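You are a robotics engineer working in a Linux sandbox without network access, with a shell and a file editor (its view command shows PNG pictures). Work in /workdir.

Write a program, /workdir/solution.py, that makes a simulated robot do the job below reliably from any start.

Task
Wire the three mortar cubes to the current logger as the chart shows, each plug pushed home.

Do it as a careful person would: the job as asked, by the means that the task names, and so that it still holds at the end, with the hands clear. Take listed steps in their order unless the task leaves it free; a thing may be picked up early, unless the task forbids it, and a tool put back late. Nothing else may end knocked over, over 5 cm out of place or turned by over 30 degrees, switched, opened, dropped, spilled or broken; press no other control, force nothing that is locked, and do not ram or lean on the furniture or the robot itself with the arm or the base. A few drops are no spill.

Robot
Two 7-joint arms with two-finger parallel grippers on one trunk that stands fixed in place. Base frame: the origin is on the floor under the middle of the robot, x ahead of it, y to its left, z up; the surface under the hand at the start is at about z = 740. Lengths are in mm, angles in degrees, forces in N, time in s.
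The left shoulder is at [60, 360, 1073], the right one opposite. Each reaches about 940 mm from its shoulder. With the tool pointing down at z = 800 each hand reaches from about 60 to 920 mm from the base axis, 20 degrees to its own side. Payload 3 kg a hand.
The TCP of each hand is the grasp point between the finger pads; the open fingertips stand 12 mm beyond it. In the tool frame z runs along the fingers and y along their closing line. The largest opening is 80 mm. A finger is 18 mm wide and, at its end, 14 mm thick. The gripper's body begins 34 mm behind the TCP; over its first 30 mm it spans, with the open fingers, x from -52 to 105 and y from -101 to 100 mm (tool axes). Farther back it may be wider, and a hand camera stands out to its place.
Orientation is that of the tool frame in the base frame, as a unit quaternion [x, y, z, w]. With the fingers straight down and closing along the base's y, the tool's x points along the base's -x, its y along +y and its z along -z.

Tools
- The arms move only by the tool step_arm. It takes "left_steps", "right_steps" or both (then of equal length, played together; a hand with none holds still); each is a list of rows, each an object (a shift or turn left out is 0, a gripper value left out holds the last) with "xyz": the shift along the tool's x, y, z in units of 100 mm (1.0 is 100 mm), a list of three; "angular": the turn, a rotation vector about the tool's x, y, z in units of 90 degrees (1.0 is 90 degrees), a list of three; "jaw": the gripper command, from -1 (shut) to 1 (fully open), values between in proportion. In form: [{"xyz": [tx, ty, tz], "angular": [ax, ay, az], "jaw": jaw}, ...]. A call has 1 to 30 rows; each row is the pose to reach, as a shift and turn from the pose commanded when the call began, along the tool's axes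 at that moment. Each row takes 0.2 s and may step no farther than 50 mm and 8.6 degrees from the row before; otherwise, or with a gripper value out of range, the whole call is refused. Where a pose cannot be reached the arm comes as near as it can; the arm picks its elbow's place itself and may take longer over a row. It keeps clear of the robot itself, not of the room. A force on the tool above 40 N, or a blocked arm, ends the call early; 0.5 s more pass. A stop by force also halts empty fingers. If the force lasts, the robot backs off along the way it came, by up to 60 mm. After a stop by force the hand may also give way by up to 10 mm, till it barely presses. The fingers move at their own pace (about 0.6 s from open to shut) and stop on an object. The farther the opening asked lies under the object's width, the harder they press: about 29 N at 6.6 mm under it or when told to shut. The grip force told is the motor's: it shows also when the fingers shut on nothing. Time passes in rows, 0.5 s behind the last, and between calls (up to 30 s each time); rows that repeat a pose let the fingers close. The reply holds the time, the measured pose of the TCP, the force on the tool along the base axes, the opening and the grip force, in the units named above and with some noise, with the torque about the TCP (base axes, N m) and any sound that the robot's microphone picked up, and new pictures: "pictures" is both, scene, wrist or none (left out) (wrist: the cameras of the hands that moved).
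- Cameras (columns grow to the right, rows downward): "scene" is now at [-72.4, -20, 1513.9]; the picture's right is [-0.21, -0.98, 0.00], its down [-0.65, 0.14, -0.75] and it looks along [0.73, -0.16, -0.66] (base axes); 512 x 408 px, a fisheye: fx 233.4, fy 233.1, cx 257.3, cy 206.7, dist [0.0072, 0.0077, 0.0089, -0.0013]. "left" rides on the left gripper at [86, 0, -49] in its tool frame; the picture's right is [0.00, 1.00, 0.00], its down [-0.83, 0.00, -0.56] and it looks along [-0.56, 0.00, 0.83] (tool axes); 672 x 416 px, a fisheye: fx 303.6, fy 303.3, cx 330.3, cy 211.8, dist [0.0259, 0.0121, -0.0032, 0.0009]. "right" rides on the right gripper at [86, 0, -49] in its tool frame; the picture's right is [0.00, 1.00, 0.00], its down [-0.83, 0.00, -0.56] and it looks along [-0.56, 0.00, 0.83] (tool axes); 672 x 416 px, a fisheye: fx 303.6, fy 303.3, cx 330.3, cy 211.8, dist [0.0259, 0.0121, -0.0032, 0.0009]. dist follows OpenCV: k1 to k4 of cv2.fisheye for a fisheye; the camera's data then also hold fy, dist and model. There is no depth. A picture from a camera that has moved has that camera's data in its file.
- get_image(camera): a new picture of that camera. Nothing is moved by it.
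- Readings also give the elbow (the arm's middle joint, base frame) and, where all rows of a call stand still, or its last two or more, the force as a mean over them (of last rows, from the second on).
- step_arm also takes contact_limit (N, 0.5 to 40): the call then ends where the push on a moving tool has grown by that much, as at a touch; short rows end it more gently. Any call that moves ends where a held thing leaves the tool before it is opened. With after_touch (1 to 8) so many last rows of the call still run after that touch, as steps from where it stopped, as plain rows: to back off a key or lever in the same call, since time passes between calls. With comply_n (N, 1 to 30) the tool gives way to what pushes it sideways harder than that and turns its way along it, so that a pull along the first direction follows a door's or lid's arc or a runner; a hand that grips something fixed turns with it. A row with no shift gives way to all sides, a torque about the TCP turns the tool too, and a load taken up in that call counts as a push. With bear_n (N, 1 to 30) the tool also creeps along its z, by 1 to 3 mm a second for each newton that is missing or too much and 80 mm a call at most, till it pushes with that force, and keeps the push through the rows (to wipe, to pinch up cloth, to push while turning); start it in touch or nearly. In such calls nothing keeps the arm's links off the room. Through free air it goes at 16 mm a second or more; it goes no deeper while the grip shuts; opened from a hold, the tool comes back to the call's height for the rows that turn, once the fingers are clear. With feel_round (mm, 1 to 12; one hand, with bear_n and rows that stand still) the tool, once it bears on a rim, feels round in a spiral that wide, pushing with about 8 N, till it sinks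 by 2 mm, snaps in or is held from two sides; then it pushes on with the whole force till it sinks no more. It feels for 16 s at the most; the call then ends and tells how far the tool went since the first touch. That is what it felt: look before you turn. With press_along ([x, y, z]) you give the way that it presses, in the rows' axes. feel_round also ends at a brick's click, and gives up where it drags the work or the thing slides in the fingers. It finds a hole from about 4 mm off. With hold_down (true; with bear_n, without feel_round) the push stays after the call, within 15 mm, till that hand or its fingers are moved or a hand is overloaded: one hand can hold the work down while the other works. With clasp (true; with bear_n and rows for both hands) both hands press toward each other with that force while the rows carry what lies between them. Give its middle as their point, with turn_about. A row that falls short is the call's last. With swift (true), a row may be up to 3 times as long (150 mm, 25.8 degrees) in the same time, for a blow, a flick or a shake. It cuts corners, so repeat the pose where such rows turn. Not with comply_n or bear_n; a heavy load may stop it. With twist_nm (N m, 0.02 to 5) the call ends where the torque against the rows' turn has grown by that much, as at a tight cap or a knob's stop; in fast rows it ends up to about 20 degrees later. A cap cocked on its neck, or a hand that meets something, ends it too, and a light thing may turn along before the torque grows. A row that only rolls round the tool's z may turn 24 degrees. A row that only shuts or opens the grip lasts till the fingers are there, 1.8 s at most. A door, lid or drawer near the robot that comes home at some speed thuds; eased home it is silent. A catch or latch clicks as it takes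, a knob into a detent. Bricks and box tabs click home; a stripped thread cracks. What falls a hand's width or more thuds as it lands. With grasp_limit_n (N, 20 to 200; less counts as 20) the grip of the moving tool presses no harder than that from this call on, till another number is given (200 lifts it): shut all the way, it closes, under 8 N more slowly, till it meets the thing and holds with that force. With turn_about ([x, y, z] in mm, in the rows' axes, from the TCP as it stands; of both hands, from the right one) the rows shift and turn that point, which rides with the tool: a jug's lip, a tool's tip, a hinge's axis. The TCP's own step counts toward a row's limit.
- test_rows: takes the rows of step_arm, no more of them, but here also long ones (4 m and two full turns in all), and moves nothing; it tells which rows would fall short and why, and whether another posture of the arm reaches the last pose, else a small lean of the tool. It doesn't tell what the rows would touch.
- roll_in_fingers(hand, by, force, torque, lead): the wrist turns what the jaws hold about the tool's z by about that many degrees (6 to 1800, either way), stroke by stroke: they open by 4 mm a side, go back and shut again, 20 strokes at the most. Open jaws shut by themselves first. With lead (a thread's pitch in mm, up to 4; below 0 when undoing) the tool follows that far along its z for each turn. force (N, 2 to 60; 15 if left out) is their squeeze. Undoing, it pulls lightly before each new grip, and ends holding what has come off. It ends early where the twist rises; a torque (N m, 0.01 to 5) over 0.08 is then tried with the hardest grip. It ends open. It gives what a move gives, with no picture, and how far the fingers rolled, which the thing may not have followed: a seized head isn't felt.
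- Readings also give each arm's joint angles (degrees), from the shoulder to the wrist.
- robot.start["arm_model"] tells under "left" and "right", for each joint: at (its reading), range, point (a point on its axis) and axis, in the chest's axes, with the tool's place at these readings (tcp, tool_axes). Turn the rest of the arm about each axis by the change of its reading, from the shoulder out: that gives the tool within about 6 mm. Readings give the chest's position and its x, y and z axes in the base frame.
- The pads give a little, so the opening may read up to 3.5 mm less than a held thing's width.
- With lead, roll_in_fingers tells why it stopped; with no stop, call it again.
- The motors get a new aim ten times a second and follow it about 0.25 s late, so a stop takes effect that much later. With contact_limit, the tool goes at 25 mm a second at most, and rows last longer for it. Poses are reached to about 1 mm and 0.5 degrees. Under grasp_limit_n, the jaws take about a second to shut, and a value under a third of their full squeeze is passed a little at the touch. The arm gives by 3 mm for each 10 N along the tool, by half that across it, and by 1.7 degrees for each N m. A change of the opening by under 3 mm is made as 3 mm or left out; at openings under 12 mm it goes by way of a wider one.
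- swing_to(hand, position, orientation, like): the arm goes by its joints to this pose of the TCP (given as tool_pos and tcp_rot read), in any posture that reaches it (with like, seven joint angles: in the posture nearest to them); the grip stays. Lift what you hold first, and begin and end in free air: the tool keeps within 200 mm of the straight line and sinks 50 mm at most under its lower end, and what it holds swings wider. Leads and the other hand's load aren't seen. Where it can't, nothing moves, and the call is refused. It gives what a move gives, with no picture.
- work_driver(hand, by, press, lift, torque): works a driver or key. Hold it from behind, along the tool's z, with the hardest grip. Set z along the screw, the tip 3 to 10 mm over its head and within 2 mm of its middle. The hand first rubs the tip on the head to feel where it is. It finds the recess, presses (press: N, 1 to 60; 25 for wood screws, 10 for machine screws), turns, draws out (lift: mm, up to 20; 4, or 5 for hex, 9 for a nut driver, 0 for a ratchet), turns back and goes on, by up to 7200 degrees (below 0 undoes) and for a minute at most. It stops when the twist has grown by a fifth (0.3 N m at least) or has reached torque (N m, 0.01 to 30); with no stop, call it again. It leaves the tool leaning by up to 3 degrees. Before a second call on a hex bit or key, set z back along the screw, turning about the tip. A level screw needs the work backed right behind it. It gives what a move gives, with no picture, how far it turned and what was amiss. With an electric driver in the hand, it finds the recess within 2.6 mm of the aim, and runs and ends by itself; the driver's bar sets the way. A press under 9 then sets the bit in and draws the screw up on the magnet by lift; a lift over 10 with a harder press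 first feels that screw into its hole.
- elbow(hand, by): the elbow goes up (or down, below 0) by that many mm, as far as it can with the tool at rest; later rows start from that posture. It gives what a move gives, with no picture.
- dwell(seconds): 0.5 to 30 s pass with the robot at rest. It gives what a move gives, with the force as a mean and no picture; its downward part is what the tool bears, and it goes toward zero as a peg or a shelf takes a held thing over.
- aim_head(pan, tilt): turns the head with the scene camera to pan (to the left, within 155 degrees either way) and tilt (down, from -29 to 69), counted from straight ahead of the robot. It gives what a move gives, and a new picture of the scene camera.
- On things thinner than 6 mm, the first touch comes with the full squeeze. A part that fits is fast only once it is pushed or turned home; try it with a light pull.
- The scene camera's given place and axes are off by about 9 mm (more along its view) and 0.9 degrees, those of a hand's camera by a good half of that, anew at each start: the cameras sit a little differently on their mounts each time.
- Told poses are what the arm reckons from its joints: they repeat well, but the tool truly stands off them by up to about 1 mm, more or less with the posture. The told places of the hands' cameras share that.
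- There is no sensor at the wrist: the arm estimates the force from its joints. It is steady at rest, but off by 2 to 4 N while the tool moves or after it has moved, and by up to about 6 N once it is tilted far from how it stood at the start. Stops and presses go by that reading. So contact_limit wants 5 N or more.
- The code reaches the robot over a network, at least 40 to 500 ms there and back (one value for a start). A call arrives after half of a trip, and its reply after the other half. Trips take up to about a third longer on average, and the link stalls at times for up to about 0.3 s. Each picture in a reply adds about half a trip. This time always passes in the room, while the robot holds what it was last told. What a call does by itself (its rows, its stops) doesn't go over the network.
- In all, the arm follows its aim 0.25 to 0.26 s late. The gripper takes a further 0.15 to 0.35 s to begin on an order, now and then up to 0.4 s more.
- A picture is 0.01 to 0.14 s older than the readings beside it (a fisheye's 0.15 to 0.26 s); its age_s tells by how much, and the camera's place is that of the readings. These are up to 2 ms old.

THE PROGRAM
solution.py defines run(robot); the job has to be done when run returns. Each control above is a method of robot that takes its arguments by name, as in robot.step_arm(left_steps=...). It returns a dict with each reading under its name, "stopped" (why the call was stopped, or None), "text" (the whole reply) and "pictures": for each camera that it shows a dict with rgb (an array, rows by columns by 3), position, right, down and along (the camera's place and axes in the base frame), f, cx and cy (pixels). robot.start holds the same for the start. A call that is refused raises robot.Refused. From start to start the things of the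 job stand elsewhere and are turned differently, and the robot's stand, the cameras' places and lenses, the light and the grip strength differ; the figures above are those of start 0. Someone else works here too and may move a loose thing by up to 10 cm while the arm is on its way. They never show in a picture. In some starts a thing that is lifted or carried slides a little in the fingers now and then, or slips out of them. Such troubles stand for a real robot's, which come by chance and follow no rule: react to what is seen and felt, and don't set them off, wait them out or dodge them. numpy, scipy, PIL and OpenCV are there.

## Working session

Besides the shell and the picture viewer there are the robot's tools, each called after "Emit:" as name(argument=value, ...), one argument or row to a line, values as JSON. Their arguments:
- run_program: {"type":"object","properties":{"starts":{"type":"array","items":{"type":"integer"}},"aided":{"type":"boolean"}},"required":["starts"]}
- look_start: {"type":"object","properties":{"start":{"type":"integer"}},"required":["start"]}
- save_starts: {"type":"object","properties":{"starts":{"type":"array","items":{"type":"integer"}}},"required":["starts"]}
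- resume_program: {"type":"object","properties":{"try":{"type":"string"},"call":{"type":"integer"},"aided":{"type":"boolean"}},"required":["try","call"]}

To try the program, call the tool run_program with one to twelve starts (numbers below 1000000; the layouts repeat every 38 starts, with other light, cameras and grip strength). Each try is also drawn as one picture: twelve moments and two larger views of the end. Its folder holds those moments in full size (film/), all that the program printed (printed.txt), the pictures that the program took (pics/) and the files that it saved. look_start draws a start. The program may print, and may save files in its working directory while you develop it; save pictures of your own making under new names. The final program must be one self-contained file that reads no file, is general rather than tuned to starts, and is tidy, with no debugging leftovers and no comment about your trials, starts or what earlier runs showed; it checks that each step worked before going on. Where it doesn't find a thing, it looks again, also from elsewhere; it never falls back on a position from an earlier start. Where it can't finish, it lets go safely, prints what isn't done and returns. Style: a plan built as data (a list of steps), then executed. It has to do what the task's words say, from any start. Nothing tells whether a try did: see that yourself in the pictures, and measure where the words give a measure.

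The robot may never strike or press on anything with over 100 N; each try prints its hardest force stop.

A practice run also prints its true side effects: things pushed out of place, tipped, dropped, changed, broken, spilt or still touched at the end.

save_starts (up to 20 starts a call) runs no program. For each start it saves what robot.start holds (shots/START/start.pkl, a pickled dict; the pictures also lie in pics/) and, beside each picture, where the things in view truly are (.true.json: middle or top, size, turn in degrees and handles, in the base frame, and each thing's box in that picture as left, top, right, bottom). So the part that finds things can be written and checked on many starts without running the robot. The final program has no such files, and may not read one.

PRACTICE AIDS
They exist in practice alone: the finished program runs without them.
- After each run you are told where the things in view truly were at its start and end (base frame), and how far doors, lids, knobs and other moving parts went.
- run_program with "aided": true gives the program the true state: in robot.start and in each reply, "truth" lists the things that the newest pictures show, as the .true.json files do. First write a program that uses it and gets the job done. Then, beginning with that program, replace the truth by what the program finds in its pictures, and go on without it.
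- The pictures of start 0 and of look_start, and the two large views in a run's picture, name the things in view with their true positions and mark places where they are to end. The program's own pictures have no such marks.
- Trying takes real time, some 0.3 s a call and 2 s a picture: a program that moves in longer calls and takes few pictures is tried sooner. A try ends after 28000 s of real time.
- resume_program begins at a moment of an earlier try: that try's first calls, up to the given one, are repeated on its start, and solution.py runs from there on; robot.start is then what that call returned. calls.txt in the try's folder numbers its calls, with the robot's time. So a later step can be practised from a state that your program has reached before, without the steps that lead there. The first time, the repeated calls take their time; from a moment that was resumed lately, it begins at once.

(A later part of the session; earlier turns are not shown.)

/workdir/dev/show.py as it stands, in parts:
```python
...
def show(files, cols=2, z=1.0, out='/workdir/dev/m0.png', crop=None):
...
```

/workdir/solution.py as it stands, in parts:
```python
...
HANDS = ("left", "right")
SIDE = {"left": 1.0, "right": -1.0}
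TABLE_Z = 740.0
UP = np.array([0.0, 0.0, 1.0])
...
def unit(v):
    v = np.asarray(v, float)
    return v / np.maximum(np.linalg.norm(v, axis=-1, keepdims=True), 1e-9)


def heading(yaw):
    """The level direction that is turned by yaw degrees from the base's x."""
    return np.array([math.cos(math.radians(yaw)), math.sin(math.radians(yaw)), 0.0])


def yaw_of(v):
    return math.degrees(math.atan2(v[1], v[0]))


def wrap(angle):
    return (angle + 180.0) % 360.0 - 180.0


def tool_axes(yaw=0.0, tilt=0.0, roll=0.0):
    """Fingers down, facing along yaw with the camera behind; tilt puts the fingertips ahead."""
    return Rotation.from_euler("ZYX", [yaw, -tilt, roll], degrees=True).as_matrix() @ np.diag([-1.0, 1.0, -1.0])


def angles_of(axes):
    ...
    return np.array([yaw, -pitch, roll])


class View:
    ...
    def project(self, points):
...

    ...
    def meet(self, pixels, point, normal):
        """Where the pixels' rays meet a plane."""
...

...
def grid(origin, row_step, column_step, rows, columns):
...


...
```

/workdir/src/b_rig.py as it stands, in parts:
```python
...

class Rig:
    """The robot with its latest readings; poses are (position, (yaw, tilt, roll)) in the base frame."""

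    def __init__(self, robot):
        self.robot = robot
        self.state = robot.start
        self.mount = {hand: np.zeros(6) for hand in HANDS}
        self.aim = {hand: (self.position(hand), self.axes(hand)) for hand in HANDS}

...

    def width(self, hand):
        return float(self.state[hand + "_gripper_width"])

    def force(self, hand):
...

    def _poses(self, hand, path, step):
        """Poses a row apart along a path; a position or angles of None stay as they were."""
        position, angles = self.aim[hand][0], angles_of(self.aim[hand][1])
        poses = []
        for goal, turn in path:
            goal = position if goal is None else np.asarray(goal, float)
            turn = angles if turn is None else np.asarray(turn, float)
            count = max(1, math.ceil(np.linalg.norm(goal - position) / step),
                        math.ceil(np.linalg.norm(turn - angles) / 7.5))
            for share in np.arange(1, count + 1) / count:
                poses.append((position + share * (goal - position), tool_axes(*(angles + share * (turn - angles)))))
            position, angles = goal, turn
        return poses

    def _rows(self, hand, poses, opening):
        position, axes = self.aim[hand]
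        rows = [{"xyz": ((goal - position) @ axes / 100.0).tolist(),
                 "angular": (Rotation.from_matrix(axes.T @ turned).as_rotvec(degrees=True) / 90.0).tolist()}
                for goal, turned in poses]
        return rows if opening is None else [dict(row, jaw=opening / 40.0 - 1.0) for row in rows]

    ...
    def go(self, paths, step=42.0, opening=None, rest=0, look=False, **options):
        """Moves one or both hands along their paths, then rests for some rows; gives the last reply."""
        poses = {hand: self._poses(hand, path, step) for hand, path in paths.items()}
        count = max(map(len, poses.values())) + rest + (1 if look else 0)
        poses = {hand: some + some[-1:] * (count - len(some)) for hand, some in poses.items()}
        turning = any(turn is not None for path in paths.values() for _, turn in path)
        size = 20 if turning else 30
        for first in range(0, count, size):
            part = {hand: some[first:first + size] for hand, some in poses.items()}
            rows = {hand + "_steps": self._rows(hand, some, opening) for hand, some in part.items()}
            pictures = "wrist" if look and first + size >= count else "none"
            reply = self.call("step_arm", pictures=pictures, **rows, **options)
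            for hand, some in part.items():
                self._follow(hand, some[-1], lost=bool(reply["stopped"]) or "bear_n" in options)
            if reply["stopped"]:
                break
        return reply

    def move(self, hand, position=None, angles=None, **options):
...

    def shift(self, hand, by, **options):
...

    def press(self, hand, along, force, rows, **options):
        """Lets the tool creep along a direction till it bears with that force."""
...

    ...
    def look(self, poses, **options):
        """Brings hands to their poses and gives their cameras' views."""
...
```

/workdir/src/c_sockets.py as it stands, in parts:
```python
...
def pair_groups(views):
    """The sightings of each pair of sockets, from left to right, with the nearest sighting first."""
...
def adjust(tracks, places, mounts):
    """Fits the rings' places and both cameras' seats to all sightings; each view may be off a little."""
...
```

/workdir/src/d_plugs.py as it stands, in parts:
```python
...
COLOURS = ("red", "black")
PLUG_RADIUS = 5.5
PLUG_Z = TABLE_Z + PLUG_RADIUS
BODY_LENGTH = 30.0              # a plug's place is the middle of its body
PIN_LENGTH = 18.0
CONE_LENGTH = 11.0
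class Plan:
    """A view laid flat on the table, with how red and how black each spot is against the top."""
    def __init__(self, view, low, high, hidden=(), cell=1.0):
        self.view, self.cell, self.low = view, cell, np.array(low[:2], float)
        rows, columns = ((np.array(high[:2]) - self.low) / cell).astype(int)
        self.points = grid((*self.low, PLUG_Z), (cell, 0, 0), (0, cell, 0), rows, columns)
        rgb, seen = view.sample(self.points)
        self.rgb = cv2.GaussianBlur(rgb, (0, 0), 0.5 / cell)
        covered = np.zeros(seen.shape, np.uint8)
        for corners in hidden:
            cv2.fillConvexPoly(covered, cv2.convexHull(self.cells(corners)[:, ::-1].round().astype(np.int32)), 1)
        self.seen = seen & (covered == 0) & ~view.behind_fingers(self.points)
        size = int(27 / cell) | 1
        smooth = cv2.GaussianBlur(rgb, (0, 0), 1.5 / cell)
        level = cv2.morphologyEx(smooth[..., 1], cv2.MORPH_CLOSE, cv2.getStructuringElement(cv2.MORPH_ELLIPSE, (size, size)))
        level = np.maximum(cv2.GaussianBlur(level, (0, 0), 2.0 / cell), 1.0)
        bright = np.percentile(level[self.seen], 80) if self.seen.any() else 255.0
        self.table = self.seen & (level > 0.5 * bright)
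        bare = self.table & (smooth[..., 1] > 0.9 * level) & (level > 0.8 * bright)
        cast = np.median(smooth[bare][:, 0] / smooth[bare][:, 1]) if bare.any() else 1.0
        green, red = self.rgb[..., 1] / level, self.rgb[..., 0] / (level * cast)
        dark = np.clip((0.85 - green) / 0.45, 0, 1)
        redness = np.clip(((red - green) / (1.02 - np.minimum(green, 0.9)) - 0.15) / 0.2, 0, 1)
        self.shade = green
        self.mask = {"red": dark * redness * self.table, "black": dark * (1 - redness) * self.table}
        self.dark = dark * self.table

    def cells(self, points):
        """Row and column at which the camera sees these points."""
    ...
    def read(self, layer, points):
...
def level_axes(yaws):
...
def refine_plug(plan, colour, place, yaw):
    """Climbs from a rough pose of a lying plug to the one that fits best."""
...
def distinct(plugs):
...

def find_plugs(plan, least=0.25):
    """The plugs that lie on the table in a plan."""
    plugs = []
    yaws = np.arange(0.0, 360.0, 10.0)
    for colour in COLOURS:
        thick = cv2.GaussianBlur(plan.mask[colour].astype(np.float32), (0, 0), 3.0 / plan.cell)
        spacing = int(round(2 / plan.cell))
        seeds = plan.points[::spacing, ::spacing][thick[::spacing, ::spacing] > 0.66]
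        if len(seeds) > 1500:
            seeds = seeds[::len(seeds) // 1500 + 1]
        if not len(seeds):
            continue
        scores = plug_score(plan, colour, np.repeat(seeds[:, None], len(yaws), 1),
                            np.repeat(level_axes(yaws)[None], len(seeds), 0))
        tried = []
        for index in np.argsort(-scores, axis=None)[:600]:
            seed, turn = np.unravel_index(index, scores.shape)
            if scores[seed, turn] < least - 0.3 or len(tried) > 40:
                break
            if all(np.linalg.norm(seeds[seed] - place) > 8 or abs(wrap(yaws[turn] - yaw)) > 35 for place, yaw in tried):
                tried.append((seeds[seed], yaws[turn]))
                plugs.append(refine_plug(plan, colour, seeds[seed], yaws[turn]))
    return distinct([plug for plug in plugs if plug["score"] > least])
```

View /workdir/dev/m0.png

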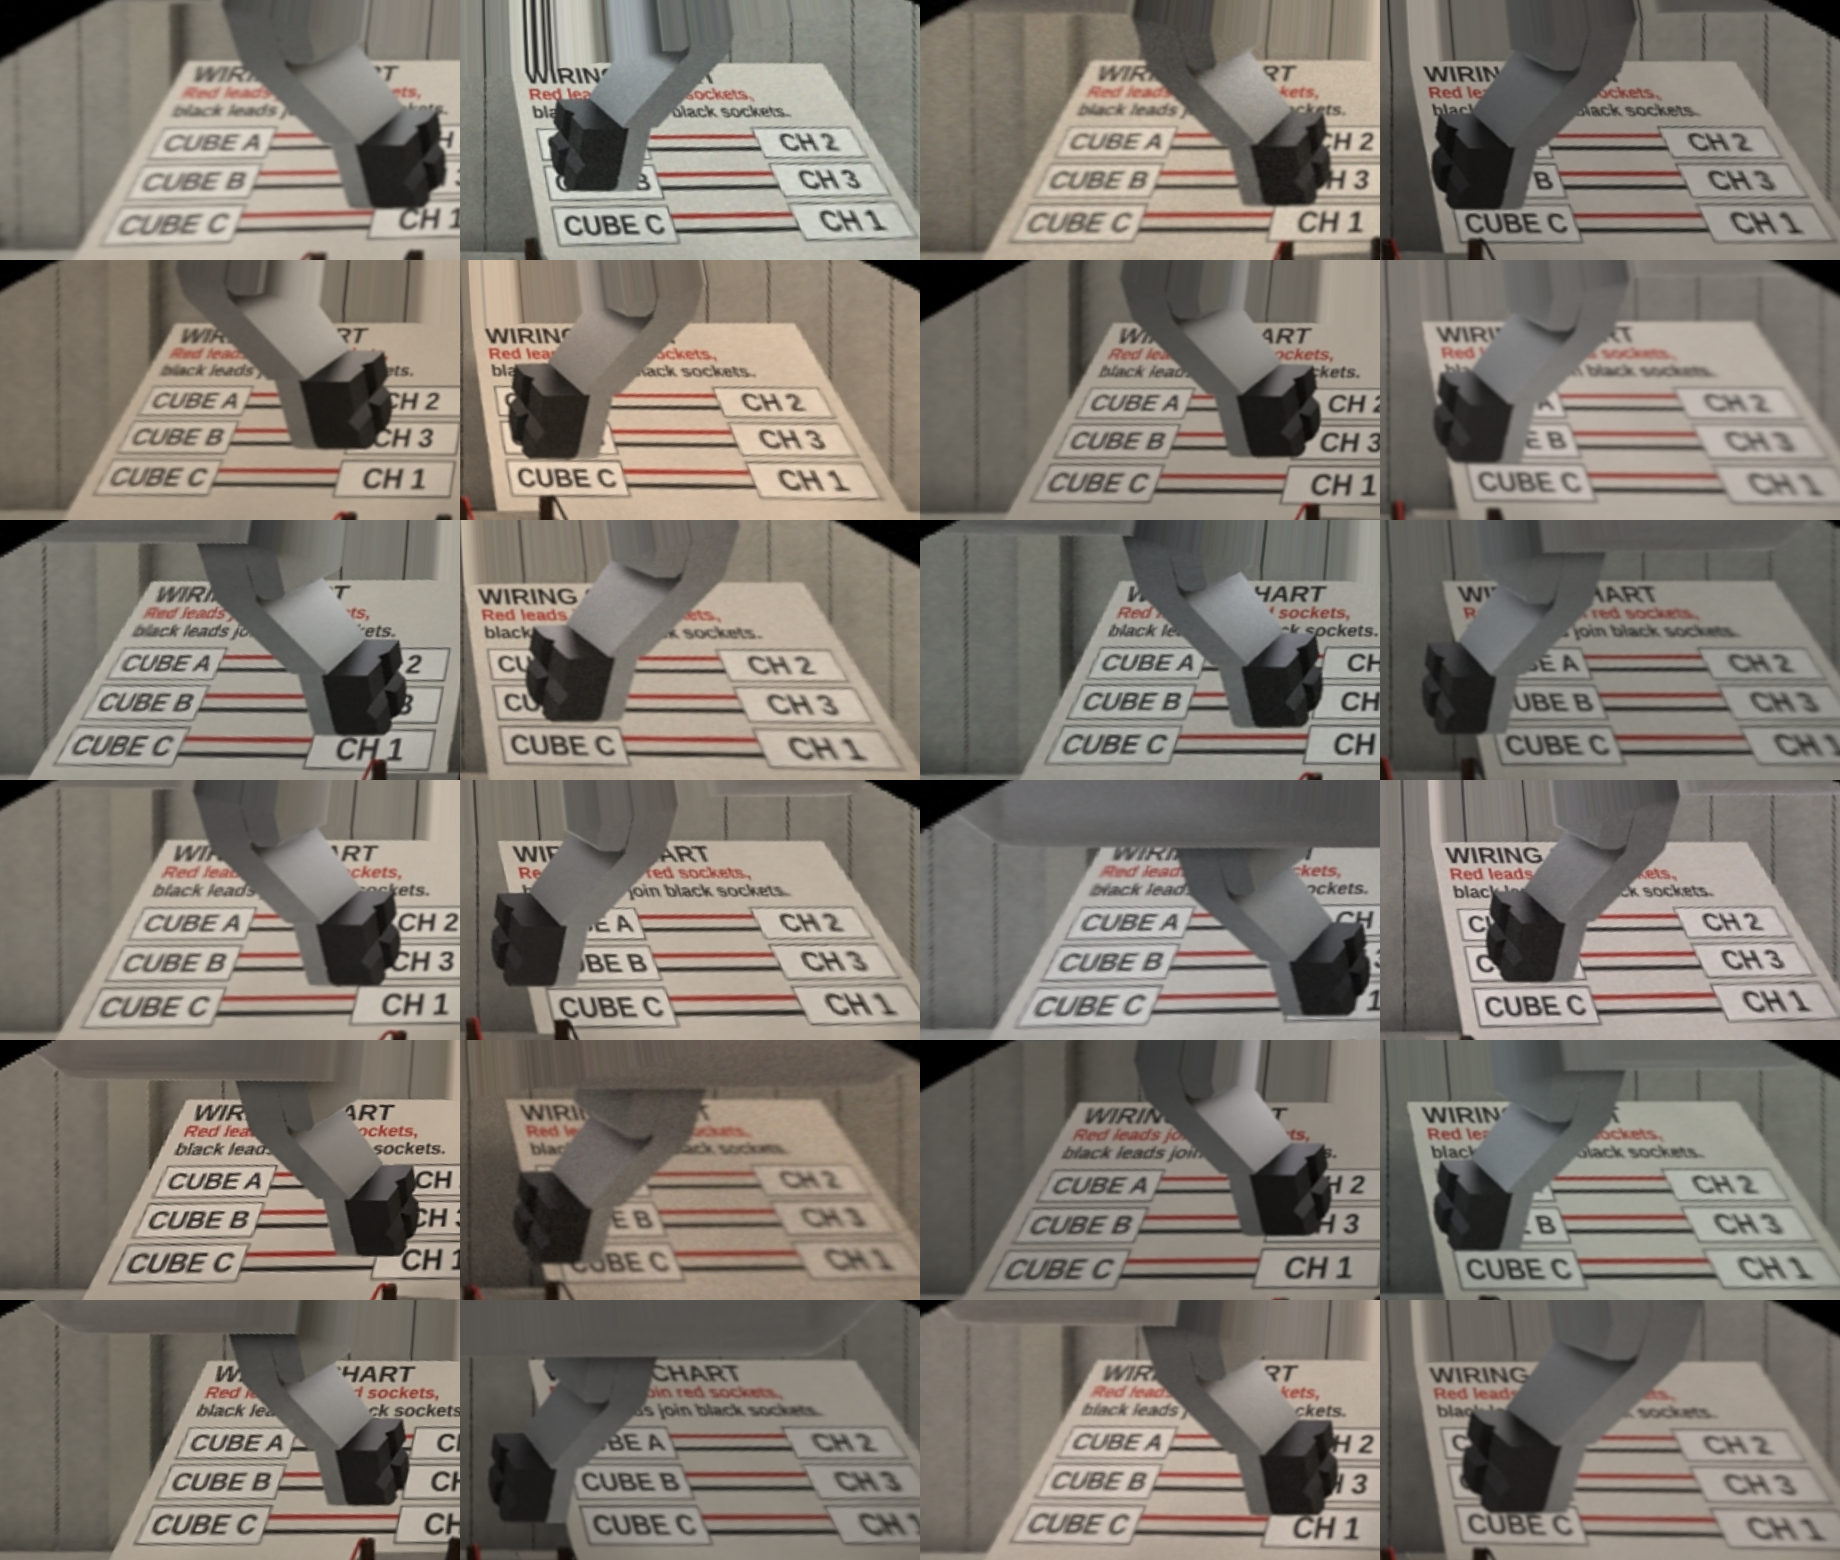

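```bash
cd /workdir && cat >> src/c_sockets.py <<'E'


class Thing:
    """A cube or the logger, known by its row of sockets: red, black, red and so on from the left."""

    def __init__(self, places):
        self.middle = places.mean(0)
        self.yaw = yaw_of(places[0] - places[-1]) - 90
        self.offsets = (places - self.middle) @ heading(self.yaw + 90)
        self.plugged = [False] * len(places)
        self.is_logger = len(places) > 2
        self.name = "logger" if self.is_logger else "cube"
        self.seated = False

    def point(self, depth, left, up=0.0):
        return self.middle + depth * heading(self.yaw) + left * heading(self.yaw + 90) + up * UP

    def socket(self, index):
        return self.point(0.0, self.offsets[index])

    def blocks(self):
        """The room that the thing and its plugs take: (near, far, right, left, top) about its face."""
        body = [(0, 110, -146, 146, 80)] if self.is_logger else [(0, 25, -38, 38, 97), (25, 125, -50, 50, 100),
                                                                 (50, 110, -36, 36, 132)]
        top = self.middle[2] - TABLE_Z + PLUG_RADIUS
        return body + [(-45, 0, left - 6, left + 6, top) for left, used in zip(self.offsets, self.plugged) if used]

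    def hulls(self):
        """The corners of what hides the table from a camera."""
        return [np.array([self.point(a, b, TABLE_Z + c - self.middle[2]) for a in (near - 2, far + 300 * (near >= 0))
                          for b in (right - 1, left + 1) for c in (0 if near >= 0 else top - 12, top)])
                for near, far, right, left, top in self.blocks()]

    def gap(self, points):
        """How far points, or the nearest of them, stay from the thing."""
        depth, side = (points - self.middle) @ heading(self.yaw), (points - self.middle) @ heading(self.yaw + 90)
        return min(np.max([near - depth, depth - far, right - side, side - left, points[..., 2] - TABLE_Z - top], 0).min()
                   for near, far, right, left, top in self.blocks())

    def locate(self, views, others, reach):
        """Finds the thing again by its free sockets, within reach of where it was; gives those that were seen."""
        taken = [other.socket(i) for other in others for i in range(len(other.offsets))]
        spots = []
        for view in views:
            for ring in view.rings:
                spot = view.meet(ring["pixel"], self.middle, UP)
                ratio = np.linalg.norm(spot - view.position) / np.linalg.norm(ring["place"] - view.position)
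                if abs(ratio - 1) < 0.14 and all(np.linalg.norm(view.project(p) - ring["pixel"]) > 6 for p in taken):
                    spots.append((spot, ring["red"], np.linalg.norm(spot - view.position) ** -2))
        free = [i for i, used in enumerate(self.plugged) if not used]
        best, least = None, math.inf
        for (anchor, red, _), i, turn in itertools.product(spots, free, np.arange(-36, 37, 2.0)):
            across = heading(self.yaw + turn + 90)
            middle = anchor - self.offsets[i] * across
            moved = np.linalg.norm(middle - self.middle)
            if red == (i % 2 == 0) and moved < reach:
                hits = [(j, spot, weight) for j in free for spot, is_red, weight in spots if is_red == (j % 2 == 0)
                        and np.linalg.norm(spot - middle - self.offsets[j] * across) < 5.0]
                cost = moved / 120 + abs(turn) / 90 - len({j for j, _, _ in hits})
                if cost < least:
                    best, least = hits, cost
        if best is None:
            return set()
        numbers, places, weights = (np.array(column) for column in zip(*best))
        centre, offset = np.average(places, 0, weights), np.average(self.offsets[numbers], 0, weights)
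        if len(set(numbers)) > 1:
            self.yaw = yaw_of((weights * (self.offsets[numbers] - offset)) @ (places - centre)) - 90
        self.middle = centre - offset * heading(self.yaw + 90)
        return set(numbers.tolist())
E
python3 - <<'E'
s=open('/workdir/src/b_rig.py').read()
a=s.index('    def _poses'); b=s.index('    def _rows')
s=s[:a]+'''    def _poses(self, paths, step):
        """Poses a row apart along the hands' paths, leg by leg together; what is None stays as it was."""
        now = {hand: (self.aim[hand][0], self.angles(hand)) for hand in paths}
        poses = {hand: [] for hand in paths}
        for leg in itertools.zip_longest(*paths.values(), fillvalue=(None, None)):
            goals = {hand: [old if new is None else np.asarray(new, float) for old, new in zip(now[hand], goal)]
                     for hand, goal in zip(paths, leg)}
            count = max(max(1, math.ceil(np.linalg.norm(goals[hand][0] - now[hand][0]) / step),
                            math.ceil(np.linalg.norm(goals[hand][1] - now[hand][1]) / 7.5)) for hand in paths)
            for hand, share in itertools.product(paths, np.arange(1, count + 1) / count):
                position, angles = (old + share * (new - old) for old, new in zip(now[hand], goals[hand]))
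                poses[hand].append((position, tool_axes(*angles)))
            now = goals
        return poses

'''+s[b:]
s=s.replace('''    def width(self''','''    def angles(self, hand):
        """The commanded yaw, tilt and roll, with the yaw counted as far round as the wrist has turned."""
        position, axes = self.aim[hand]
        angles = angles_of(axes)
        angles[0] = self.wrist_yaw(hand, position, angles[0])
        return angles

    def wrist_yaw(self, hand, position, yaw):
        """The count of a yaw that lies within the wrist's range."""
        middle = yaw_of(position - self.shoulder[hand]) + WRIST_MIDDLE
        return middle + wrap(yaw - middle)

    def spare_reach(self, hand, position, angles):
        wrist = position - 160.0 * tool_axes(*angles)[:, 2]
        return REACH - np.linalg.norm((wrist - self.shoulder[hand])[:2])

    def width(self''')
s=s.replace('''        self.aim = {hand''','''        self.shoulder = {hand: np.add(robot.start["chest position"], robot.start["arm_model"][hand]["point"][1])
                         for hand in HANDS}
        self.aim = {hand''')
s=s.replace('''class Rig:''','''REACH = 793.0                   # of the wrist from the shoulder, on the level, with the fingers at the table
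WRIST_MIDDLE = 45.0             # the middle of the wrist's range of yaw, against the arm's own bearing


class Rig:''')
s=s.replace('''        poses = {hand: self._poses(hand, path, step) for hand, path in paths.items()}
''','''        poses = self._poses(paths, step)
''')
open('/workdir/src/b_rig.py','w').write(s)
E
cat >> src/d_plugs.py <<'E'


STRIDE = 4.0                    # of a traced cable


def trace(plan, colour, start, yaw, length, width=250):
    """Follows a cable by a beam search; gives for each stride the beam's points, yaws, costs and forerunners."""
    layer = np.clip(1.6 * plan.mask[colour] + 0.45 * plan.dark, 0, 1)
    layer = np.where(plan.table, layer * (1 - 0.55 * (plan.mask[colour] < 0.3 * plan.dark)), 0.55).astype(np.float32)
    turns = np.array([-18.0, -10.0, -4.0, 0.0, 4.0, 10.0, 18.0])
    points, yaws, costs = np.array([start], float), np.array([yaw], float), np.zeros(1)
    beams = []
    for _ in range(int(length / STRIDE)):
        before = np.repeat(np.arange(len(points)), len(turns))
        bend = np.tile(turns, len(points))
        yaws = yaws[before] + bend
        points = points[before] + STRIDE * level_axes(yaws)
        costs = costs[before] + (1 - plan.read(layer, points)) + (bend / 16.0) ** 2
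        order = np.argsort(costs)
        keys = np.column_stack([points[order, :2] / 1.5, yaws[order] % 360 / 8.0]).round().astype(np.int64)
        kept = order[np.sort(np.unique(keys @ (1 << 24, 1 << 8, 1), return_index=True)[1])[:width]]
        points, yaws, costs = points[kept], yaws[kept], costs[kept]
        beams.append((points, yaws, costs, before[kept]))
    return beams


def tail(plug):
    return plug["place"] - (BODY_LENGTH / 2 + CONE_LENGTH) * heading(plug["yaw"])


def own_cable(plan, plug, length):
    """Points along a plug's cable, from the plug on, each with the yaw that leads to the plug."""
    path, index = [], 0
    for points, yaws, _, before in reversed(trace(plan, plug["colour"], tail(plug), plug["yaw"] + 180, length + 40)):
        path.append((points[index], wrap(yaws[index] + 180)))
        index = before[index]
    path = path[::-1][:int(length / STRIDE)]
    return list(itertools.takewhile(lambda item: plan.read(plan.table.astype(np.float32), item[0][None])[0] > 0.5, path))


def pairings(items):
    """All ways to sort items into pairs."""
    if not items:
        yield []
    for i in range(1, len(items)):
        for rest in pairings(items[1:i] + items[i + 1:]):
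            yield [(items[0], items[i])] + rest


def apart(a, b):
    return math.hypot(np.linalg.norm((a["place"] - b["place"])[:2]), 0.5 * wrap(a["yaw"] - b["yaw"]))


def follow(ends, plugs):
    """Tells which of the plugs now seen is which loose end: most stay put, and those that were stirred go farthest."""
    costs = np.full((len(ends), len(plugs) + len(ends)), 12.0)
    for (i, end), (j, plug) in itertools.product(enumerate(ends), enumerate(plugs)):
        still, spread = (0.15, 60.0) if end["stirred"] else (0.7, 25.0)
        moved = apart(end, plug)
        chance = still * math.exp(-moved / 2.5) / 2.5 ** 3 + (1 - still) * math.exp(-moved / spread) / spread ** 3
        gain = 25 * (min(plug["score"], 0.8) - 0.2)
        costs[i, j] = -math.log(chance / (8 * math.pi)) - gain if end["colour"] == plug["colour"] else 1e3
    for i, j in zip(*optimize.linear_sum_assignment(costs)):
        ends[i]["seen"] = j < len(plugs)
        if ends[i]["seen"]:
            ends[i].update(plugs[j], stirred=False)
E
cat > src/f_grips.py <<'E'


# ---------------------------------------------------------------- choosing grips

FINGER_LENGTH = 12.0            # beyond the TCP
FINGER_WIDTH = 18.0
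FINGER_THICKNESS = 14.0
CABLE = 3.5


def hand_points(opening):
    """Points over the outside of fingers, gripper and camera, in the tool frame."""
    half = opening / 2
    fingers = [(x, side * (half + y), z) for x in (-10, 10) for side in (-1, 1)
               for y, z in ((0, 12), (8, 12), (15, 12), (0, -10), (10, -10), (20, -10), (0, -34), (14, -34), (28, -34))]
    body = [(x, y, z) for y in np.linspace(-102, 102, 19)
            for x, z in ((-52, -110), (-52, -46), (-26, -34), (0, -34), (26, -34), (34, -60), (34, -110))]
    camera = [(x, y, z) for y in (-24, -12, 0, 12, 24) for x, z in ((50, -34), (70, -28), (90, -28), (108, -45))]
    return np.array(fingers + body + camera, float)


def tip_drop(tilt):
    """How far the fingertips' lowest edge lies under the TCP."""
    return FINGER_LENGTH * math.cos(math.radians(tilt)) + FINGER_WIDTH / 2 * math.sin(math.radians(tilt))


class Grip:
    """Fingers standing on the table about a spot; rise is how far they keep above it as they shut."""

    def __init__(self, spot, yaw, tilt, opening, rise=0.0):
        self.spot, self.yaw, self.tilt, self.opening, self.rise = spot, yaw, tilt, opening, rise
        height = TABLE_Z + tip_drop(tilt)
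        back = (height + rise - PLUG_Z) * math.tan(math.radians(tilt))
        self.position = np.array([spot[0], spot[1], height]) - back * heading(yaw)

    def room(self, things):
        points = self.position + hand_points(self.opening) @ tool_axes(self.yaw, self.tilt).T
        return min(thing.gap(points) for thing in things)

    def spare_reach(self, rig, hand):
        return rig.spare_reach(hand, self.position, (self.yaw, self.tilt, 0))


def patch(spot, yaw, along, across):
    """A grid of points a millimetre apart about a spot, over ranges along and across a yaw."""
    return grid(spot + along[0] * heading(yaw) + across[0] * heading(yaw + 90), heading(yaw), heading(yaw + 90),
                int(along[1] - along[0]) + 1, int(across[1] - across[0]) + 1)


def litter(plan, layer, spot, yaw, along, across):
    """The dark area in square millimetres to the left and to the right of a spot."""
    return np.array([np.sum(plan.read(layer, patch(spot, yaw, along, span)) > 0.5)
                     for span in (across, (-across[1], -across[0]))])


def plug_grips(plan, plug, tilt):
    """The ways to take a lying plug by its body, each with a measure of what is in the fingers' way."""
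    place, yaw = plug["place"], plug["yaw"]
    thick = cv2.morphologyEx(plan.dark.astype(np.float32), cv2.MORPH_OPEN,
                             cv2.getStructuringElement(cv2.MORPH_ELLIPSE, (int(8 / plan.cell) | 1,) * 2))
    grips = []
    for along, opening in itertools.product((-2.0, 2.0, -6.0), (22.0, 17.0)):
        spot, outer = place + along * heading(yaw), opening / 2 + FINGER_THICKNESS + 1
        cables = litter(plan, plan.dark, spot, yaw, (-11, 11), (8, outer))
        close = litter(plan, plan.dark, spot, yaw, (-11, 11), (8, 11))
        plugs = litter(plan, thick, spot, yaw, (-11, 11), (9, outer))
        crossed = litter(plan, plan.dark, spot, yaw, (-30, 30), (8, 11)).min() > 4 and close.max() > 2
        trouble = 0.2 * (cables.sum() > 3) + 0.002 * cables.sum() + 1.5 * crossed + min(plugs.sum() / 12, 2.0)
        trouble += 0.01 * abs(along + 2) + 0.01 * (22 - opening)
        grips.append((trouble, Grip(spot, yaw, tilt, opening, CABLE + 0.3 if cables.sum() > 3 else 0.0)))
    return sorted(grips, key=lambda item: item[0])


def cable_grips(plan, plug):
    """The ways to pinch a plug's cable where nothing else lies beside it, the nearest to the plug first."""
    path = own_cable(plan, plug, 170.0)
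    return [Grip(spot, yaw, 4.0, 15.0) for spot, yaw in path
            if litter(plan, plan.dark, spot, yaw, (-12, 12), (5.5, 23)).sum() < 3]


def rakes(plan, plug):
    """Where shut fingers can be set down behind a plug or its cable to draw it away from the things."""
    axis = heading(plug["yaw"])
    path = [(plug["place"] - 22 * axis, plug["yaw"])] + own_cable(plan, plug, 170.0)
    grips = []
    for number, (spot, yaw) in enumerate(path):
        slant = abs(math.sin(math.radians(yaw)))
        if slant > 0.55:
            behind = FINGER_WIDTH / 2 + (9.5 if number < 4 else 5.0) + 14 * math.sqrt(1 - slant ** 2) / slant
            grips += [Grip(spot + (behind, 0, 0), 0.0, tilt, 0.0) for tilt in (20.0, 30.0)]
    return grips


def free_spot(plans, place, yaw):
    """Whether a plug could lie there with bare table about it."""
    points = patch(place, yaw, (-42, 40), (-32, 32))[::2, ::2]
    plan = min(plans, key=lambda p: np.linalg.norm(p.view.position[:2] - place[:2]))
    return np.mean(plan.read(plan.bare, points))
E
python3 - <<'E'
s=open('/workdir/src/d_plugs.py').read()
s=s.replace('''        self.dark = dark * self.table
''','''        self.dark = dark * self.table
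        self.bare = (self.table & (dark < 0.4)).astype(np.float32)
''').replace("        self.shade = green\n","")
s=s.replace('''    return distinct([plug for plug in plugs if plug["score"] > least])''','''    return distinct([plug for plug in plugs if plug["score"] > least and on_table(plan, plug)])''')
s=s.replace('''def find_plugs(''','''def on_table(plan, plug):
    """Whether the table shows on both sides of a plug, as it does not along its edges."""
    sides = [grid(plug["place"] - 12 * heading(plug["yaw"]) + side * heading(plug["yaw"] + 90), 4 * heading(plug["yaw"]),
                  side / 3 * heading(plug["yaw"] + 90), 7, 6) for side in (-9.0, 9.0)]
    return all(plan.read(plan.bare, points).mean() > 0.1 for points in sides)


def find_plugs(''')
open('/workdir/src/d_plugs.py','w').write(s)
E
cat > src/g_job.py <<'E'


# ---------------------------------------------------------------- the job

TRAVEL_Z = 905.0                # fingertips pass over everything at this height of the TCP
CARRY_Z = 865.0
VIEW_Z = 1000.0
STAND_OFF = 50.0                # of the pin from the socket for the last look
PUSH = 30.0


class Trouble(Exception):
    """A step that could not be done."""


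class Job:
    """What is known of the bench, and the steps that can be done on it."""

    def __init__(self, robot):
        self.rig = Rig(robot)
        self.things, self.ends, self.plans = [], [], []
        self.scanned = False

    # ---- getting about

    def parked(self, hand):
        return (400.0, 470.0 * SIDE[hand], VIEW_Z), (0, 0, 0)

    def rise(self):
        """Lifts the hands that are down among the things."""
        low = [hand for hand in HANDS if self.rig.aim[hand][0][2] < TRAVEL_Z - 30]
        if low:
            self.rig.go({hand: [((*self.rig.aim[hand][0][:2], TRAVEL_Z), None)] for hand in low})

    def visit(self, hand, position, angles, opening=80.0):
        """Brings one hand to a pose in free air, with the other out of its way, and looks from there."""
        rig, other = self.rig, HANDS[hand == "left"]
        self.rise()
        if np.linalg.norm(rig.aim[other][0] - self.parked(other)[0]) > 20:
            rig.move(other, *self.parked(other))
        angles = (rig.wrist_yaw(hand, position, angles[0]), *angles[1:])
        path = [((*position[:2], max(position[2], TRAVEL_Z)), angles)] + [(position, None)] * int(position[2] < TRAVEL_Z)
        return rig.view(hand, rig.go({hand: path}, opening=opening, look=True))

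    def nearest_hand(self, position):
        return min(HANDS, key=lambda hand: np.linalg.norm(position - self.rig.shoulder[hand]))

    def flatten(self, view, low, high, cell=1.0):
        return Plan(view, low, high, [hull for thing in self.things for hull in thing.hulls()], cell)

    # ---- finding the sockets

    def survey(self):
        """Finds the things by their sockets, and from the same pictures how the hands' cameras sit."""
        rig, views = self.rig, []
        for x in (480.0, 600.0, 400.0):
            views += rig.look({hand: ((x, 160 * SIDE[hand], 980), (0, 25, 0)) for hand in HANDS})
            if len(pair_groups(views)) >= 4:
                break
        else:
            raise Trouble("the sockets were not found")
        places = np.array([group[0]["places"].mean(0) for group in pair_groups(views)])
        front = np.array([np.median(places[:, 0]), (places[:, 1].min() + places[:, 1].max()) / 2 - 60, TABLE_Z])
        stations = [((120, 40, 150, 0, 0, 0), (120, -260, 150, 0, 0, 0)),
                    ((140, 290, 150, 0, 0, 0), (120, -40, 150, 0, 0, 0)),
                    ((160, 300, 145, -35, 15, 0), (140, -150, 145, 35, 15, 0)),
                    ((140, 180, 150, 35, 0, 0), (140, -180, 150, -35, 0, 0)),
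                    ((170, 200, 160, 0, 20, -20), (160, -160, 160, 0, 20, 20))]
        for aside in (0.0, 50.0, -50.0):
            for station in stations:
                views += rig.look({hand: (front + (-back, left + aside, up), angles)
                                   for hand, (back, left, up, *angles) in zip(HANDS, station)})
            groups = [group for group in pair_groups(views) if len(group) > 1]
            if len(groups) >= 6:
                groups = sorted(sorted(groups, key=len)[-6:], key=lambda group: -group[0]["places"][0, 1])
                tracks = [[pair["rings"][k] for pair in group] for group in groups for k in (0, 1)]
                places, rig.mount = adjust(tracks, [g[0]["places"][k] for g in groups for k in (0, 1)], rig.mount)
                low = places[:, 2] < (places[:, 2].min() + places[:, 2].max()) / 2
                if low.sum() == 6:
                    self.logger = Thing(places[low])
                    self.cubes = [Thing(pair) for pair in places[~low].reshape(3, 2, 3)]
                    self.things = [self.logger] + self.cubes
                    return views
        raise Trouble("not all sockets were found")

    def refind(self, thing, wanted):
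        """Looks for a thing's sockets, from other places too, till the wanted ones are seen."""
        others = [other for other in self.things if other is not thing]
        middle, views = thing.point(0, np.mean(thing.offsets[sorted(wanted)])), []
        for back, left in ((95, 0), (150, 50), (150, -50), (210, 0)):
            position = np.array([middle[0] - back, middle[1] + left, TRAVEL_Z])
            views.append(self.visit(self.nearest_hand(middle), position, (0, 5, 0)))
            if wanted <= thing.locate(views, others, 135.0):
                return
        raise Trouble(f"the sockets of the {thing.name} were not found again")

    # ---- backing the things against the rail

    def seat(self, thing):
        """Slides a loose thing back till the rail behind it takes the push that a plug needs."""
        rig = self.rig
        for _ in range(4):
            free = {i for i, used in enumerate(thing.plugged) if not used}
            before = np.array([thing.socket(i) for i in free])
            left = float(np.clip(12 * thing.yaw, -47, 47)) if thing.is_logger else 0.0
            up = 24.0 if thing.is_logger or any(thing.plugged) else 8.0
            yaw = thing.yaw if abs(thing.yaw) < 45 else 0.0
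            start = thing.point(-32.0, left, up)
            hand = self.nearest_hand(start)
            self.visit(hand, start + (-20, 0, 60), (yaw, 25, 0), opening=0.0)
            rig.move(hand, start, step=25)
            rig.shift(hand, 150 * heading(yaw), step=2.0, contact_limit=23)
            end = rig.position(hand)
            rig.shift(hand, -25 * heading(yaw), step=8)
            moved = (end - start) @ heading(yaw) - 19.0
            thing.middle = thing.middle + max(moved, 0) * heading(yaw)
            self.refind(thing, free)
            slid = np.linalg.norm(np.array([thing.socket(i) for i in free]) - before, axis=1).max()
            note("seat", thing.name, hand, "moved", round(moved, 1), "slid", round(slid, 1), thing.middle, round(thing.yaw, 1), rig.state["text"].count("hardest"))
            self.scanned = False
            if slid < 4.0 or abs(thing.yaw) < 1.5:
                break
        thing.seated = True

    # ---- finding the leads

    def table_views(self, offset=(0.0, 0.0)):
        """Plans of the table's two halves, seen by the hands from above."""
        self.rise()
        x, y = self.logger.middle[:2]
        views = self.rig.look({hand: ((x - 120 + offset[0], y + 160 * SIDE[hand] + offset[1], VIEW_Z), (0, -18, 0))
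                               for hand in HANDS}, opening=80.0)
        return [self.flatten(view, (x - 390, view.position[1] - 330), (x + 40, view.position[1] + 330)) for view in views]

    def sighted(self, plans):
        plugs = [plug for plan in plans for plug in find_plugs(plan)]
        for plug in plugs:
            plug["score"] -= 0.0003 * np.linalg.norm((plug["place"] - plug["plan"].view.position)[:2])
        return distinct(plugs)

    def find_leads(self):
        """Finds the twelve plugs and which of them belong together."""
        plans = []
        for offset in ((0, 0), (50, 60), (50, -60), (-70, 0)):
            plans += self.table_views(offset)
            plugs = self.sighted(plans)
            sets = [[plug for plug in plugs if plug["colour"] == colour][:6] for colour in COLOURS]
            if all(len(some) == 6 and some[-1]["score"] > 0.35 for some in sets):
                break
        else:
            raise Trouble("not all plugs were found")
        self.plans, self.scanned, self.leads = plans[:2], True, []
        for some in sets:
            self.leads += min(pairings(some), key=lambda pairs: sum(unlike(a, b) for a, b in pairs))
        for a, b in self.leads:
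            a.update(partner=b, socket=None, seen=True, stirred=False)
            b.update(partner=a, socket=None, seen=True, stirred=False)
            self.ends += [a, b]

    def scan(self, wanted=None):
        """Looks where the loose plugs lie now; looks from other places too if the wanted one does not show."""
        loose, plans = [end for end in self.ends if end["socket"] is None], []
        for offset in ((0, 0), (50, 70), (50, -70), (-80, 0)):
            if self.scanned and (wanted is None or wanted["seen"]):
                break
            plans += self.table_views(offset)
            self.plans, self.scanned = plans[:2], True
            follow(loose, self.sighted(plans))
            audit(self, plans)

    def inspect(self, hand, end):
        """Looks straight down on a plug from near; gives the plan, or None if the plug is not there."""
        place = end["place"]
        view = self.visit(hand, np.array([place[0] + 72, place[1], TRAVEL_Z]), (0, -14, 0))
        plan = self.flatten(view, place[:2] - (170, 210), place[:2] + (120, 210), 0.7)
        plug = refine_plug(plan, end["colour"], place, end["yaw"])
        note(" inspect", round(plug["score"], 2), "off", plug["place"] - place, round(wrap(plug["yaw"] - end["yaw"]), 1))
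        if plug["score"] < 0.3:
            self.scanned = False
            return None
        end.update(plug)
        return plan

    # ---- handling plugs

    def set_down(self, hand, grip):
        """Lowers the fingers till they touch; gives how far above the table that was."""
        rig = self.rig
        rig.move(hand, grip.position + 18 * UP, step=18, opening=grip.opening)
        rig.move(hand, grip.position - 4 * UP, step=2.5, contact_limit=5)
        return rig.position(hand)[2] - grip.position[2]

    def hover(self, hand, grip):
        return self.visit(hand, grip.position + 60 * UP, (grip.yaw, grip.tilt, 0), grip.opening)

    def take(self, hand, end, grip):
        """Takes a plug by its body; gives the place of the pin's tip in the tool frame, or None."""
        rig = self.rig
        plan = self.flatten(self.hover(hand, grip), end["place"][:2] - 70, end["place"][:2] + 70, 0.5)
        again = refine_plug(plan, end["colour"], end["place"], end["yaw"])
        note(" hover", round(again["score"], 2), (again["place"] - end["place"]) @ tool_axes(end["yaw"]), round(wrap(again["yaw"] - end["yaw"]), 1))
        self.scanned = False
        if again["score"] < 0.1:
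            return None
        above = self.set_down(hand, grip)
        table = above if abs(above) < 2.2 else 0.0
        height = max(table + grip.rise, above + 0.3)
        note(" touch", round(above, 1), "rise", grip.rise, "opening", grip.opening)
        if above < 6.0:
            rig.move(hand, grip.position + height * UP, step=4, rest=1)
            rig.move(hand, opening=0.0, rest=4)
        note(" width", rig.width(hand))
        if not 9.0 < rig.width(hand) < 11.6:
            self.let_go(hand, grip.opening)
            return None
        tip = end["place"] + (BODY_LENGTH / 2 + PIN_LENGTH) * heading(end["yaw"]) + (table - 0.3) * UP
        return (tip - rig.position(hand)) @ tool_axes(grip.yaw, grip.tilt) * (1, 0, 1)

    def let_go(self, hand, opening=24.0):
        self.rig.move(hand, opening=opening, rest=4)
        self.rig.shift(hand, 50 * UP, step=15)

    def holds(self, hand):
        return 8.5 < self.rig.width(hand) < 12.5

    def lay_down(self, hand, end, hands, tilt, ahead=0.0):
        """Lays the held plug, which lies so far ahead of the fingers, on a bare spot where these hands can take it."""
        rig, here, yaw_now = self.rig, self.rig.position(hand), self.rig.angles(hand)[0]
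        best, least = None, math.inf
        spots = itertools.product(np.arange(-290, -90, 20.0), np.arange(-300, 301, 20.0), (-30, 0, 30))
        for back, left, turn in spots:
            place = np.array([self.logger.middle[0] + back, self.logger.middle[1] + left, PLUG_Z])
            yaw = wrap(yaw_now + turn)
            cost = np.linalg.norm(place - end["place"]) / 100 + abs(turn) / 60
            if cost < least and np.linalg.norm(place - end["partner"]["place"]) < 480:
                cost += 40 * (1 - free_spot(self.plans, place, yaw))
                mine, next_one = Grip(place - ahead * heading(yaw), yaw, tilt, 20.0), Grip(place, yaw, 10.0, 22.0)
                if (cost < least and mine.spare_reach(rig, hand) > 0 and min(mine.room(self.things), next_one.room(self.things)) > 12
                        and any(next_one.spare_reach(rig, other) > 10 for other in hands)):
                    best, least = mine, cost
        best = best or Grip(np.array([self.logger.middle[0] - 200, here[1], PLUG_Z]), yaw_now, tilt, 20.0)
        note(" lay down", best.spot, best.yaw, round(least, 2))
        angles = (rig.wrist_yaw(hand, best.position, best.yaw), tilt, 0)
        height = max(here[2], TABLE_Z + 75)
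        rig.go({hand: [((*here[:2], height), None), ((*best.position[:2], height), angles), (best.position + 18 * UP, None)]}, step=20)
        rig.move(hand, best.position + 0.5 * UP, step=2.5, contact_limit=5)
        self.let_go(hand, 20.0)
        end.update(place=best.spot + ahead * heading(best.yaw), yaw=best.yaw, stirred=True)
        end["partner"]["stirred"], self.scanned = True, False

    def rake(self, hand, end, grip):
        """Draws a plug that lies too near the things toward the robot, with shut fingers."""
        rig = self.rig
        self.hover(hand, grip)
        above = self.set_down(hand, grip)
        way = float(np.clip(end["place"][0] - self.logger.middle[0] + 135, 45, 130))
        note(" rake", grip.spot, grip.tilt, "touch", round(above, 1), "way", round(way))
        rig.shift(hand, 0.4 * UP)
        rig.shift(hand, np.array([-way, 0, 0]), step=5, contact_limit=12)
        rig.go({hand: [(rig.aim[hand][0] + (8, 0, 2), None), (rig.aim[hand][0] + (8, 0, 50), None)]}, step=15)
        end.update(place=end["place"] - (way - 30, 0, 0), stirred=True)
        end["partner"]["stirred"], self.scanned = True, False

    def draw_out(self, hand, end, grip, hands):
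        """Pinches a plug's cable, draws the plug out from under what lies on it, and lays it on a bare spot."""
        rig = self.rig
        self.hover(hand, grip)
        above = self.set_down(hand, grip)
        rig.shift(hand, 0.3 * UP, opening=0.0, rest=4)
        ahead = float(np.linalg.norm(end["place"] - grip.spot))
        note(" draw out", round(ahead), "touch", round(above, 1), "width", rig.width(hand))
        self.scanned = False
        if not 1.0 < rig.width(hand) < 8.0:
            return self.let_go(hand, grip.opening)
        rig.shift(hand, 6 * UP - min(ahead + 25, 90) * heading(grip.yaw), step=10)
        self.lay_down(hand, end, hands, grip.tilt, ahead)

    def approach(self, thing, index, tilt, tip, depth):
        """The TCP's position with the pin's tip that deep in a socket."""
        return thing.socket(index) + depth * heading(thing.yaw) - tool_axes(thing.yaw, tilt) @ tip

    def insert(self, hand, end, thing, index, tilt, tip):
        """Carries the held plug to its socket and pushes it home; tells whether it went home."""
        rig, others = self.rig, [other for other in self.things if other is not thing]
        before = self.approach(thing, index, tilt, tip, -STAND_OFF)
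        angles = (rig.wrist_yaw(hand, before, thing.yaw), tilt, 0)
        here = rig.aim[hand][0]
        reply = rig.go({hand: [((*here[:2], CARRY_Z), None), ((*before[:2], CARRY_Z), angles), (before, None)]}, step=22, look=True)
        end.update(place=np.array([*before[:2], PLUG_Z]), yaw=thing.yaw, stirred=True)
        end["partner"]["stirred"] = True
        if not self.holds(hand):
            note(" lost", rig.width(hand), reply["stopped"])
            return False
        was = thing.socket(index)
        seen = thing.locate([rig.view(hand, reply)], others, 12.0)
        note(" stand-off", seen, thing.socket(index) - was, round(thing.yaw, 1), "w", rig.width(hand), "F", rig.force(hand), reply["stopped"])
        for radius in (4, 8):
            rig.move(hand, self.approach(thing, index, tilt, tip, -5), (thing.yaw, tilt, 0), step=15, rest=1)
            reply = rig.press(hand, heading(thing.yaw), PUSH, 10, feel_round=radius)
            pin = rig.position(hand) + rig.axes(hand) @ tip - thing.socket(index)
            note(" feel", radius, pin @ tool_axes(thing.yaw) * (-1, 1, -1), angles_of(rig.axes(hand)) - angles, reply.get("heard"), reply.get(f"the {hand} tool went since the first touch"), rig.force(hand), rig.width(hand), reply["stopped"])
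            if "snap" in str(reply.get("heard")):
                return True
            rig.shift(hand, -(pin @ heading(thing.yaw) + 12) * heading(thing.yaw), step=5, look=True)
        rig.shift(hand, -STAND_OFF * heading(thing.yaw), step=15)
        return False

    def ways(self, end, thing, index):
        """The hands and tilts with which the socket can be reached, the handiest first."""
        ways = []
        for hand, tilt in itertools.product(HANDS, (10.0, 16.0, 22.0)):
            at_socket = self.rig.spare_reach(hand, thing.socket(index) - 14 * heading(thing.yaw), (thing.yaw, tilt, 0))
            at_plug = Grip(end["place"], end["yaw"], tilt, 22.0).spare_reach(self.rig, hand)
            if at_socket > 0:
                ways.append((tilt - min(at_socket, at_plug, 80) / 8, hand, tilt))
        return [way[1:] for way in sorted(ways)]

    def plug_in(self, end, thing, index):
        """Gets one end of a lead home in its socket, freeing it first where it cannot be taken as it lies."""
        rig = self.rig
        for attempt in range(10):
            self.scan(end)
            ways = self.ways(end, thing, index)
            note("plug", end["colour"], self.ends_index(end), end["place"], round(end["yaw"]), "seen", end["seen"], "->", thing.name, index, "t", rig.state["t"], "call", len(LOG))
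            if not end["seen"] or not ways:
                raise Trouble("a plug was not found" if ways else "a socket is out of reach")
            near = self.nearest_hand(end["place"])
            looker = ways[0][0] if rig.spare_reach(ways[0][0], end["place"] + (72, 0, 0), (0, -14, 0)) > 40 else near
            plan = self.inspect(looker, end)
            if plan is None:
                continue
            hands = {hand for hand, _ in ways}
            options = [(trouble + 0.03 * rank, hand, grip) for rank, (hand, tilt) in enumerate(ways + [(near, 10.0)])
                       for trouble, grip in plug_grips(plan, end, tilt)
                       if grip.room(self.things) > 4 and grip.spare_reach(rig, hand) > 0]
            options = sorted(((t + 0.6 * ((h, g.tilt) not in ways), h, g) for t, h, g in options), key=lambda option: option[0])
            note(" options", [(round(t, 2), h, g.tilt) for t, h, g in options[:2]])
            if not options or options[0][0] > 1.2:
                pinches = [g for g in cable_grips(plan, end) if g.room(self.things) > 4 and g.spare_reach(rig, near) > 0]
                pulls = [g for g in rakes(plan, end) if g.room(self.things) > 2 and g.spare_reach(rig, near) > 0]
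                if pinches and (options or not pulls or np.linalg.norm(pinches[0].spot - end["place"]) < 70):
                    self.draw_out(near, end, pinches[0], hands)
                    continue
                if pulls and (not options or attempt % 2):
                    self.rake(near, end, pulls[0])
                    continue
                if not options:
                    raise Trouble("a plug lies where it cannot be taken")
            _, hand, grip = options[0]
            tip = self.take(hand, end, grip)
            if tip is None:
                continue
            if (hand, grip.tilt) in ways and self.insert(hand, end, thing, index, grip.tilt, tip):
                rig.move(hand, opening=24.0, rest=4)
                rig.shift(hand, 45 * UP - 8 * heading(thing.yaw), step=15, look=True)
                thing.plugged[index], end["socket"] = True, (thing, index)
                end["place"] = thing.socket(index)
                return
            if self.holds(hand):
                self.lay_down(hand, end, hands, grip.tilt)
        raise Trouble("a plug would not go home")

    def ends_index(self, end):
        return [i for i, other in enumerate(self.ends) if other is end][0]

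    def wire(self, lead, sockets):
        """Plugs in both ends of a lead, the nearer first, so that the lead does not cross itself."""
        self.scan()
        a, b = lead
        mean = unit(heading(a["yaw"]) + heading(b["yaw"]))
        lead = (a, b) if np.cross(mean, a["place"] - b["place"])[2] > 0 else (b, a)
        sockets = sorted(sockets, key=lambda socket: -socket[0].socket(socket[1])[1])
        for end, socket in sorted(zip(lead, sockets), key=lambda item: item[0]["place"][0]):
            self.plug_in(end, *socket)

    def withdraw(self):
        self.rise()
        self.rig.go({hand: [self.parked(hand)] for hand in HANDS}, opening=80.0)


def unlike(a, b):
    """How little two plugs look like the two ends of a folded lead."""
    offset, mean = a["place"] - b["place"], unit(heading(a["yaw"]) + heading(b["yaw"]))
    return math.hypot(np.linalg.norm(offset) - 40, offset @ mean, 0.5 * wrap(a["yaw"] - b["yaw"]))


def run(robot):
    job = Job(robot)
    try:
        job.survey()
        for cube, name in zip(job.cubes, "ABC"):
            cube.name = "cube " + name
        for thing in job.things: note(thing.name, thing.middle, round(thing.yaw, 1))
        c = job.logger.middle
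        job.visit("left", np.array([c[0] - 40, c[1] + 20, 1020]), (0, 45, 0))
        job.find_leads()
        audit(job, job.plans)
        for thing in sorted(job.things, key=lambda thing: thing.middle[0]):
            job.seat(thing)
        links = [(job.cubes[0], 1), (job.cubes[1], 2), (job.cubes[2], 0)]
        steps = []
        for k, colour in enumerate(COLOURS):
            leads = [lead for lead in job.leads if lead[0]["colour"] == colour]
            leads.sort(key=lambda lead: (math.sin(math.radians(lead[0]["yaw"])) > 0, -math.sin(math.radians(lead[0]["yaw"])) / abs(math.sin(math.radians(lead[0]["yaw"]))) * lead[0]["place"][0] * (1 if k == 0 else -1)))
            steps += [(lead, [(cube, k), (job.logger, 2 * channel + k)]) for lead, (cube, channel) in zip(leads, links)]
        steps.sort(key=lambda step: -step[0][0]["place"][0] - step[0][1]["place"][0])
        for lead, sockets in steps:
            job.wire(lead, sockets)
        print("all plugged")
    except Trouble as trouble:
        print("not done:", trouble, sum(end["socket"] is not None for end in job.ends))
    finally:
        try:
            job.table_views()
            job.rig.look({hand: ((job.logger.middle[0] - 130, job.logger.middle[1] + 170 * SIDE[hand], 940), (0, 5, 0)) for hand in HANDS})
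            job.withdraw()
        finally:
            save_log(job)
E
cat > dev/dbg.py <<'E'

import pickle, time
_call = Rig.call
LOG = []
AUDIT = []
def _logged(self, name, **kw):
    r = _call(self, name, **kw)
    LOG.append((name, kw, r))
    return r
Rig.call = _logged
def save_log(job=None):
    pickle.dump(LOG, open('log.pkl', 'wb'))
    if job: pickle.dump((job.rig.mount, AUDIT), open('audit.pkl', 'wb'))
np.set_printoptions(precision=1, suppress=True, linewidth=170)
NOTES = open('notes.txt', 'w')
def note(*a):
    print(*a, file=NOTES, flush=True)
def audit(job, plans):
    AUDIT.append(dict(call=len(LOG), things=[dict(vars(t), plugged=list(t.plugged)) for t in job.things],
        ends=[dict(colour=e['colour'], place=e['place'].copy(), yaw=e['yaw'], seen=e['seen'], score=e['score'], socket=e['socket'] and (job.things.index(e['socket'][0]), e['socket'][1])) for e in job.ends]))
E
cat > build.sh <<'E'
#!/bin/sh
cd /workdir && cat src/*.py dev/dbg.py > solution.py && python3 -m py_compile solution.py
E
chmod +x build.sh && ./build.sh
```

```text
(no output)
```

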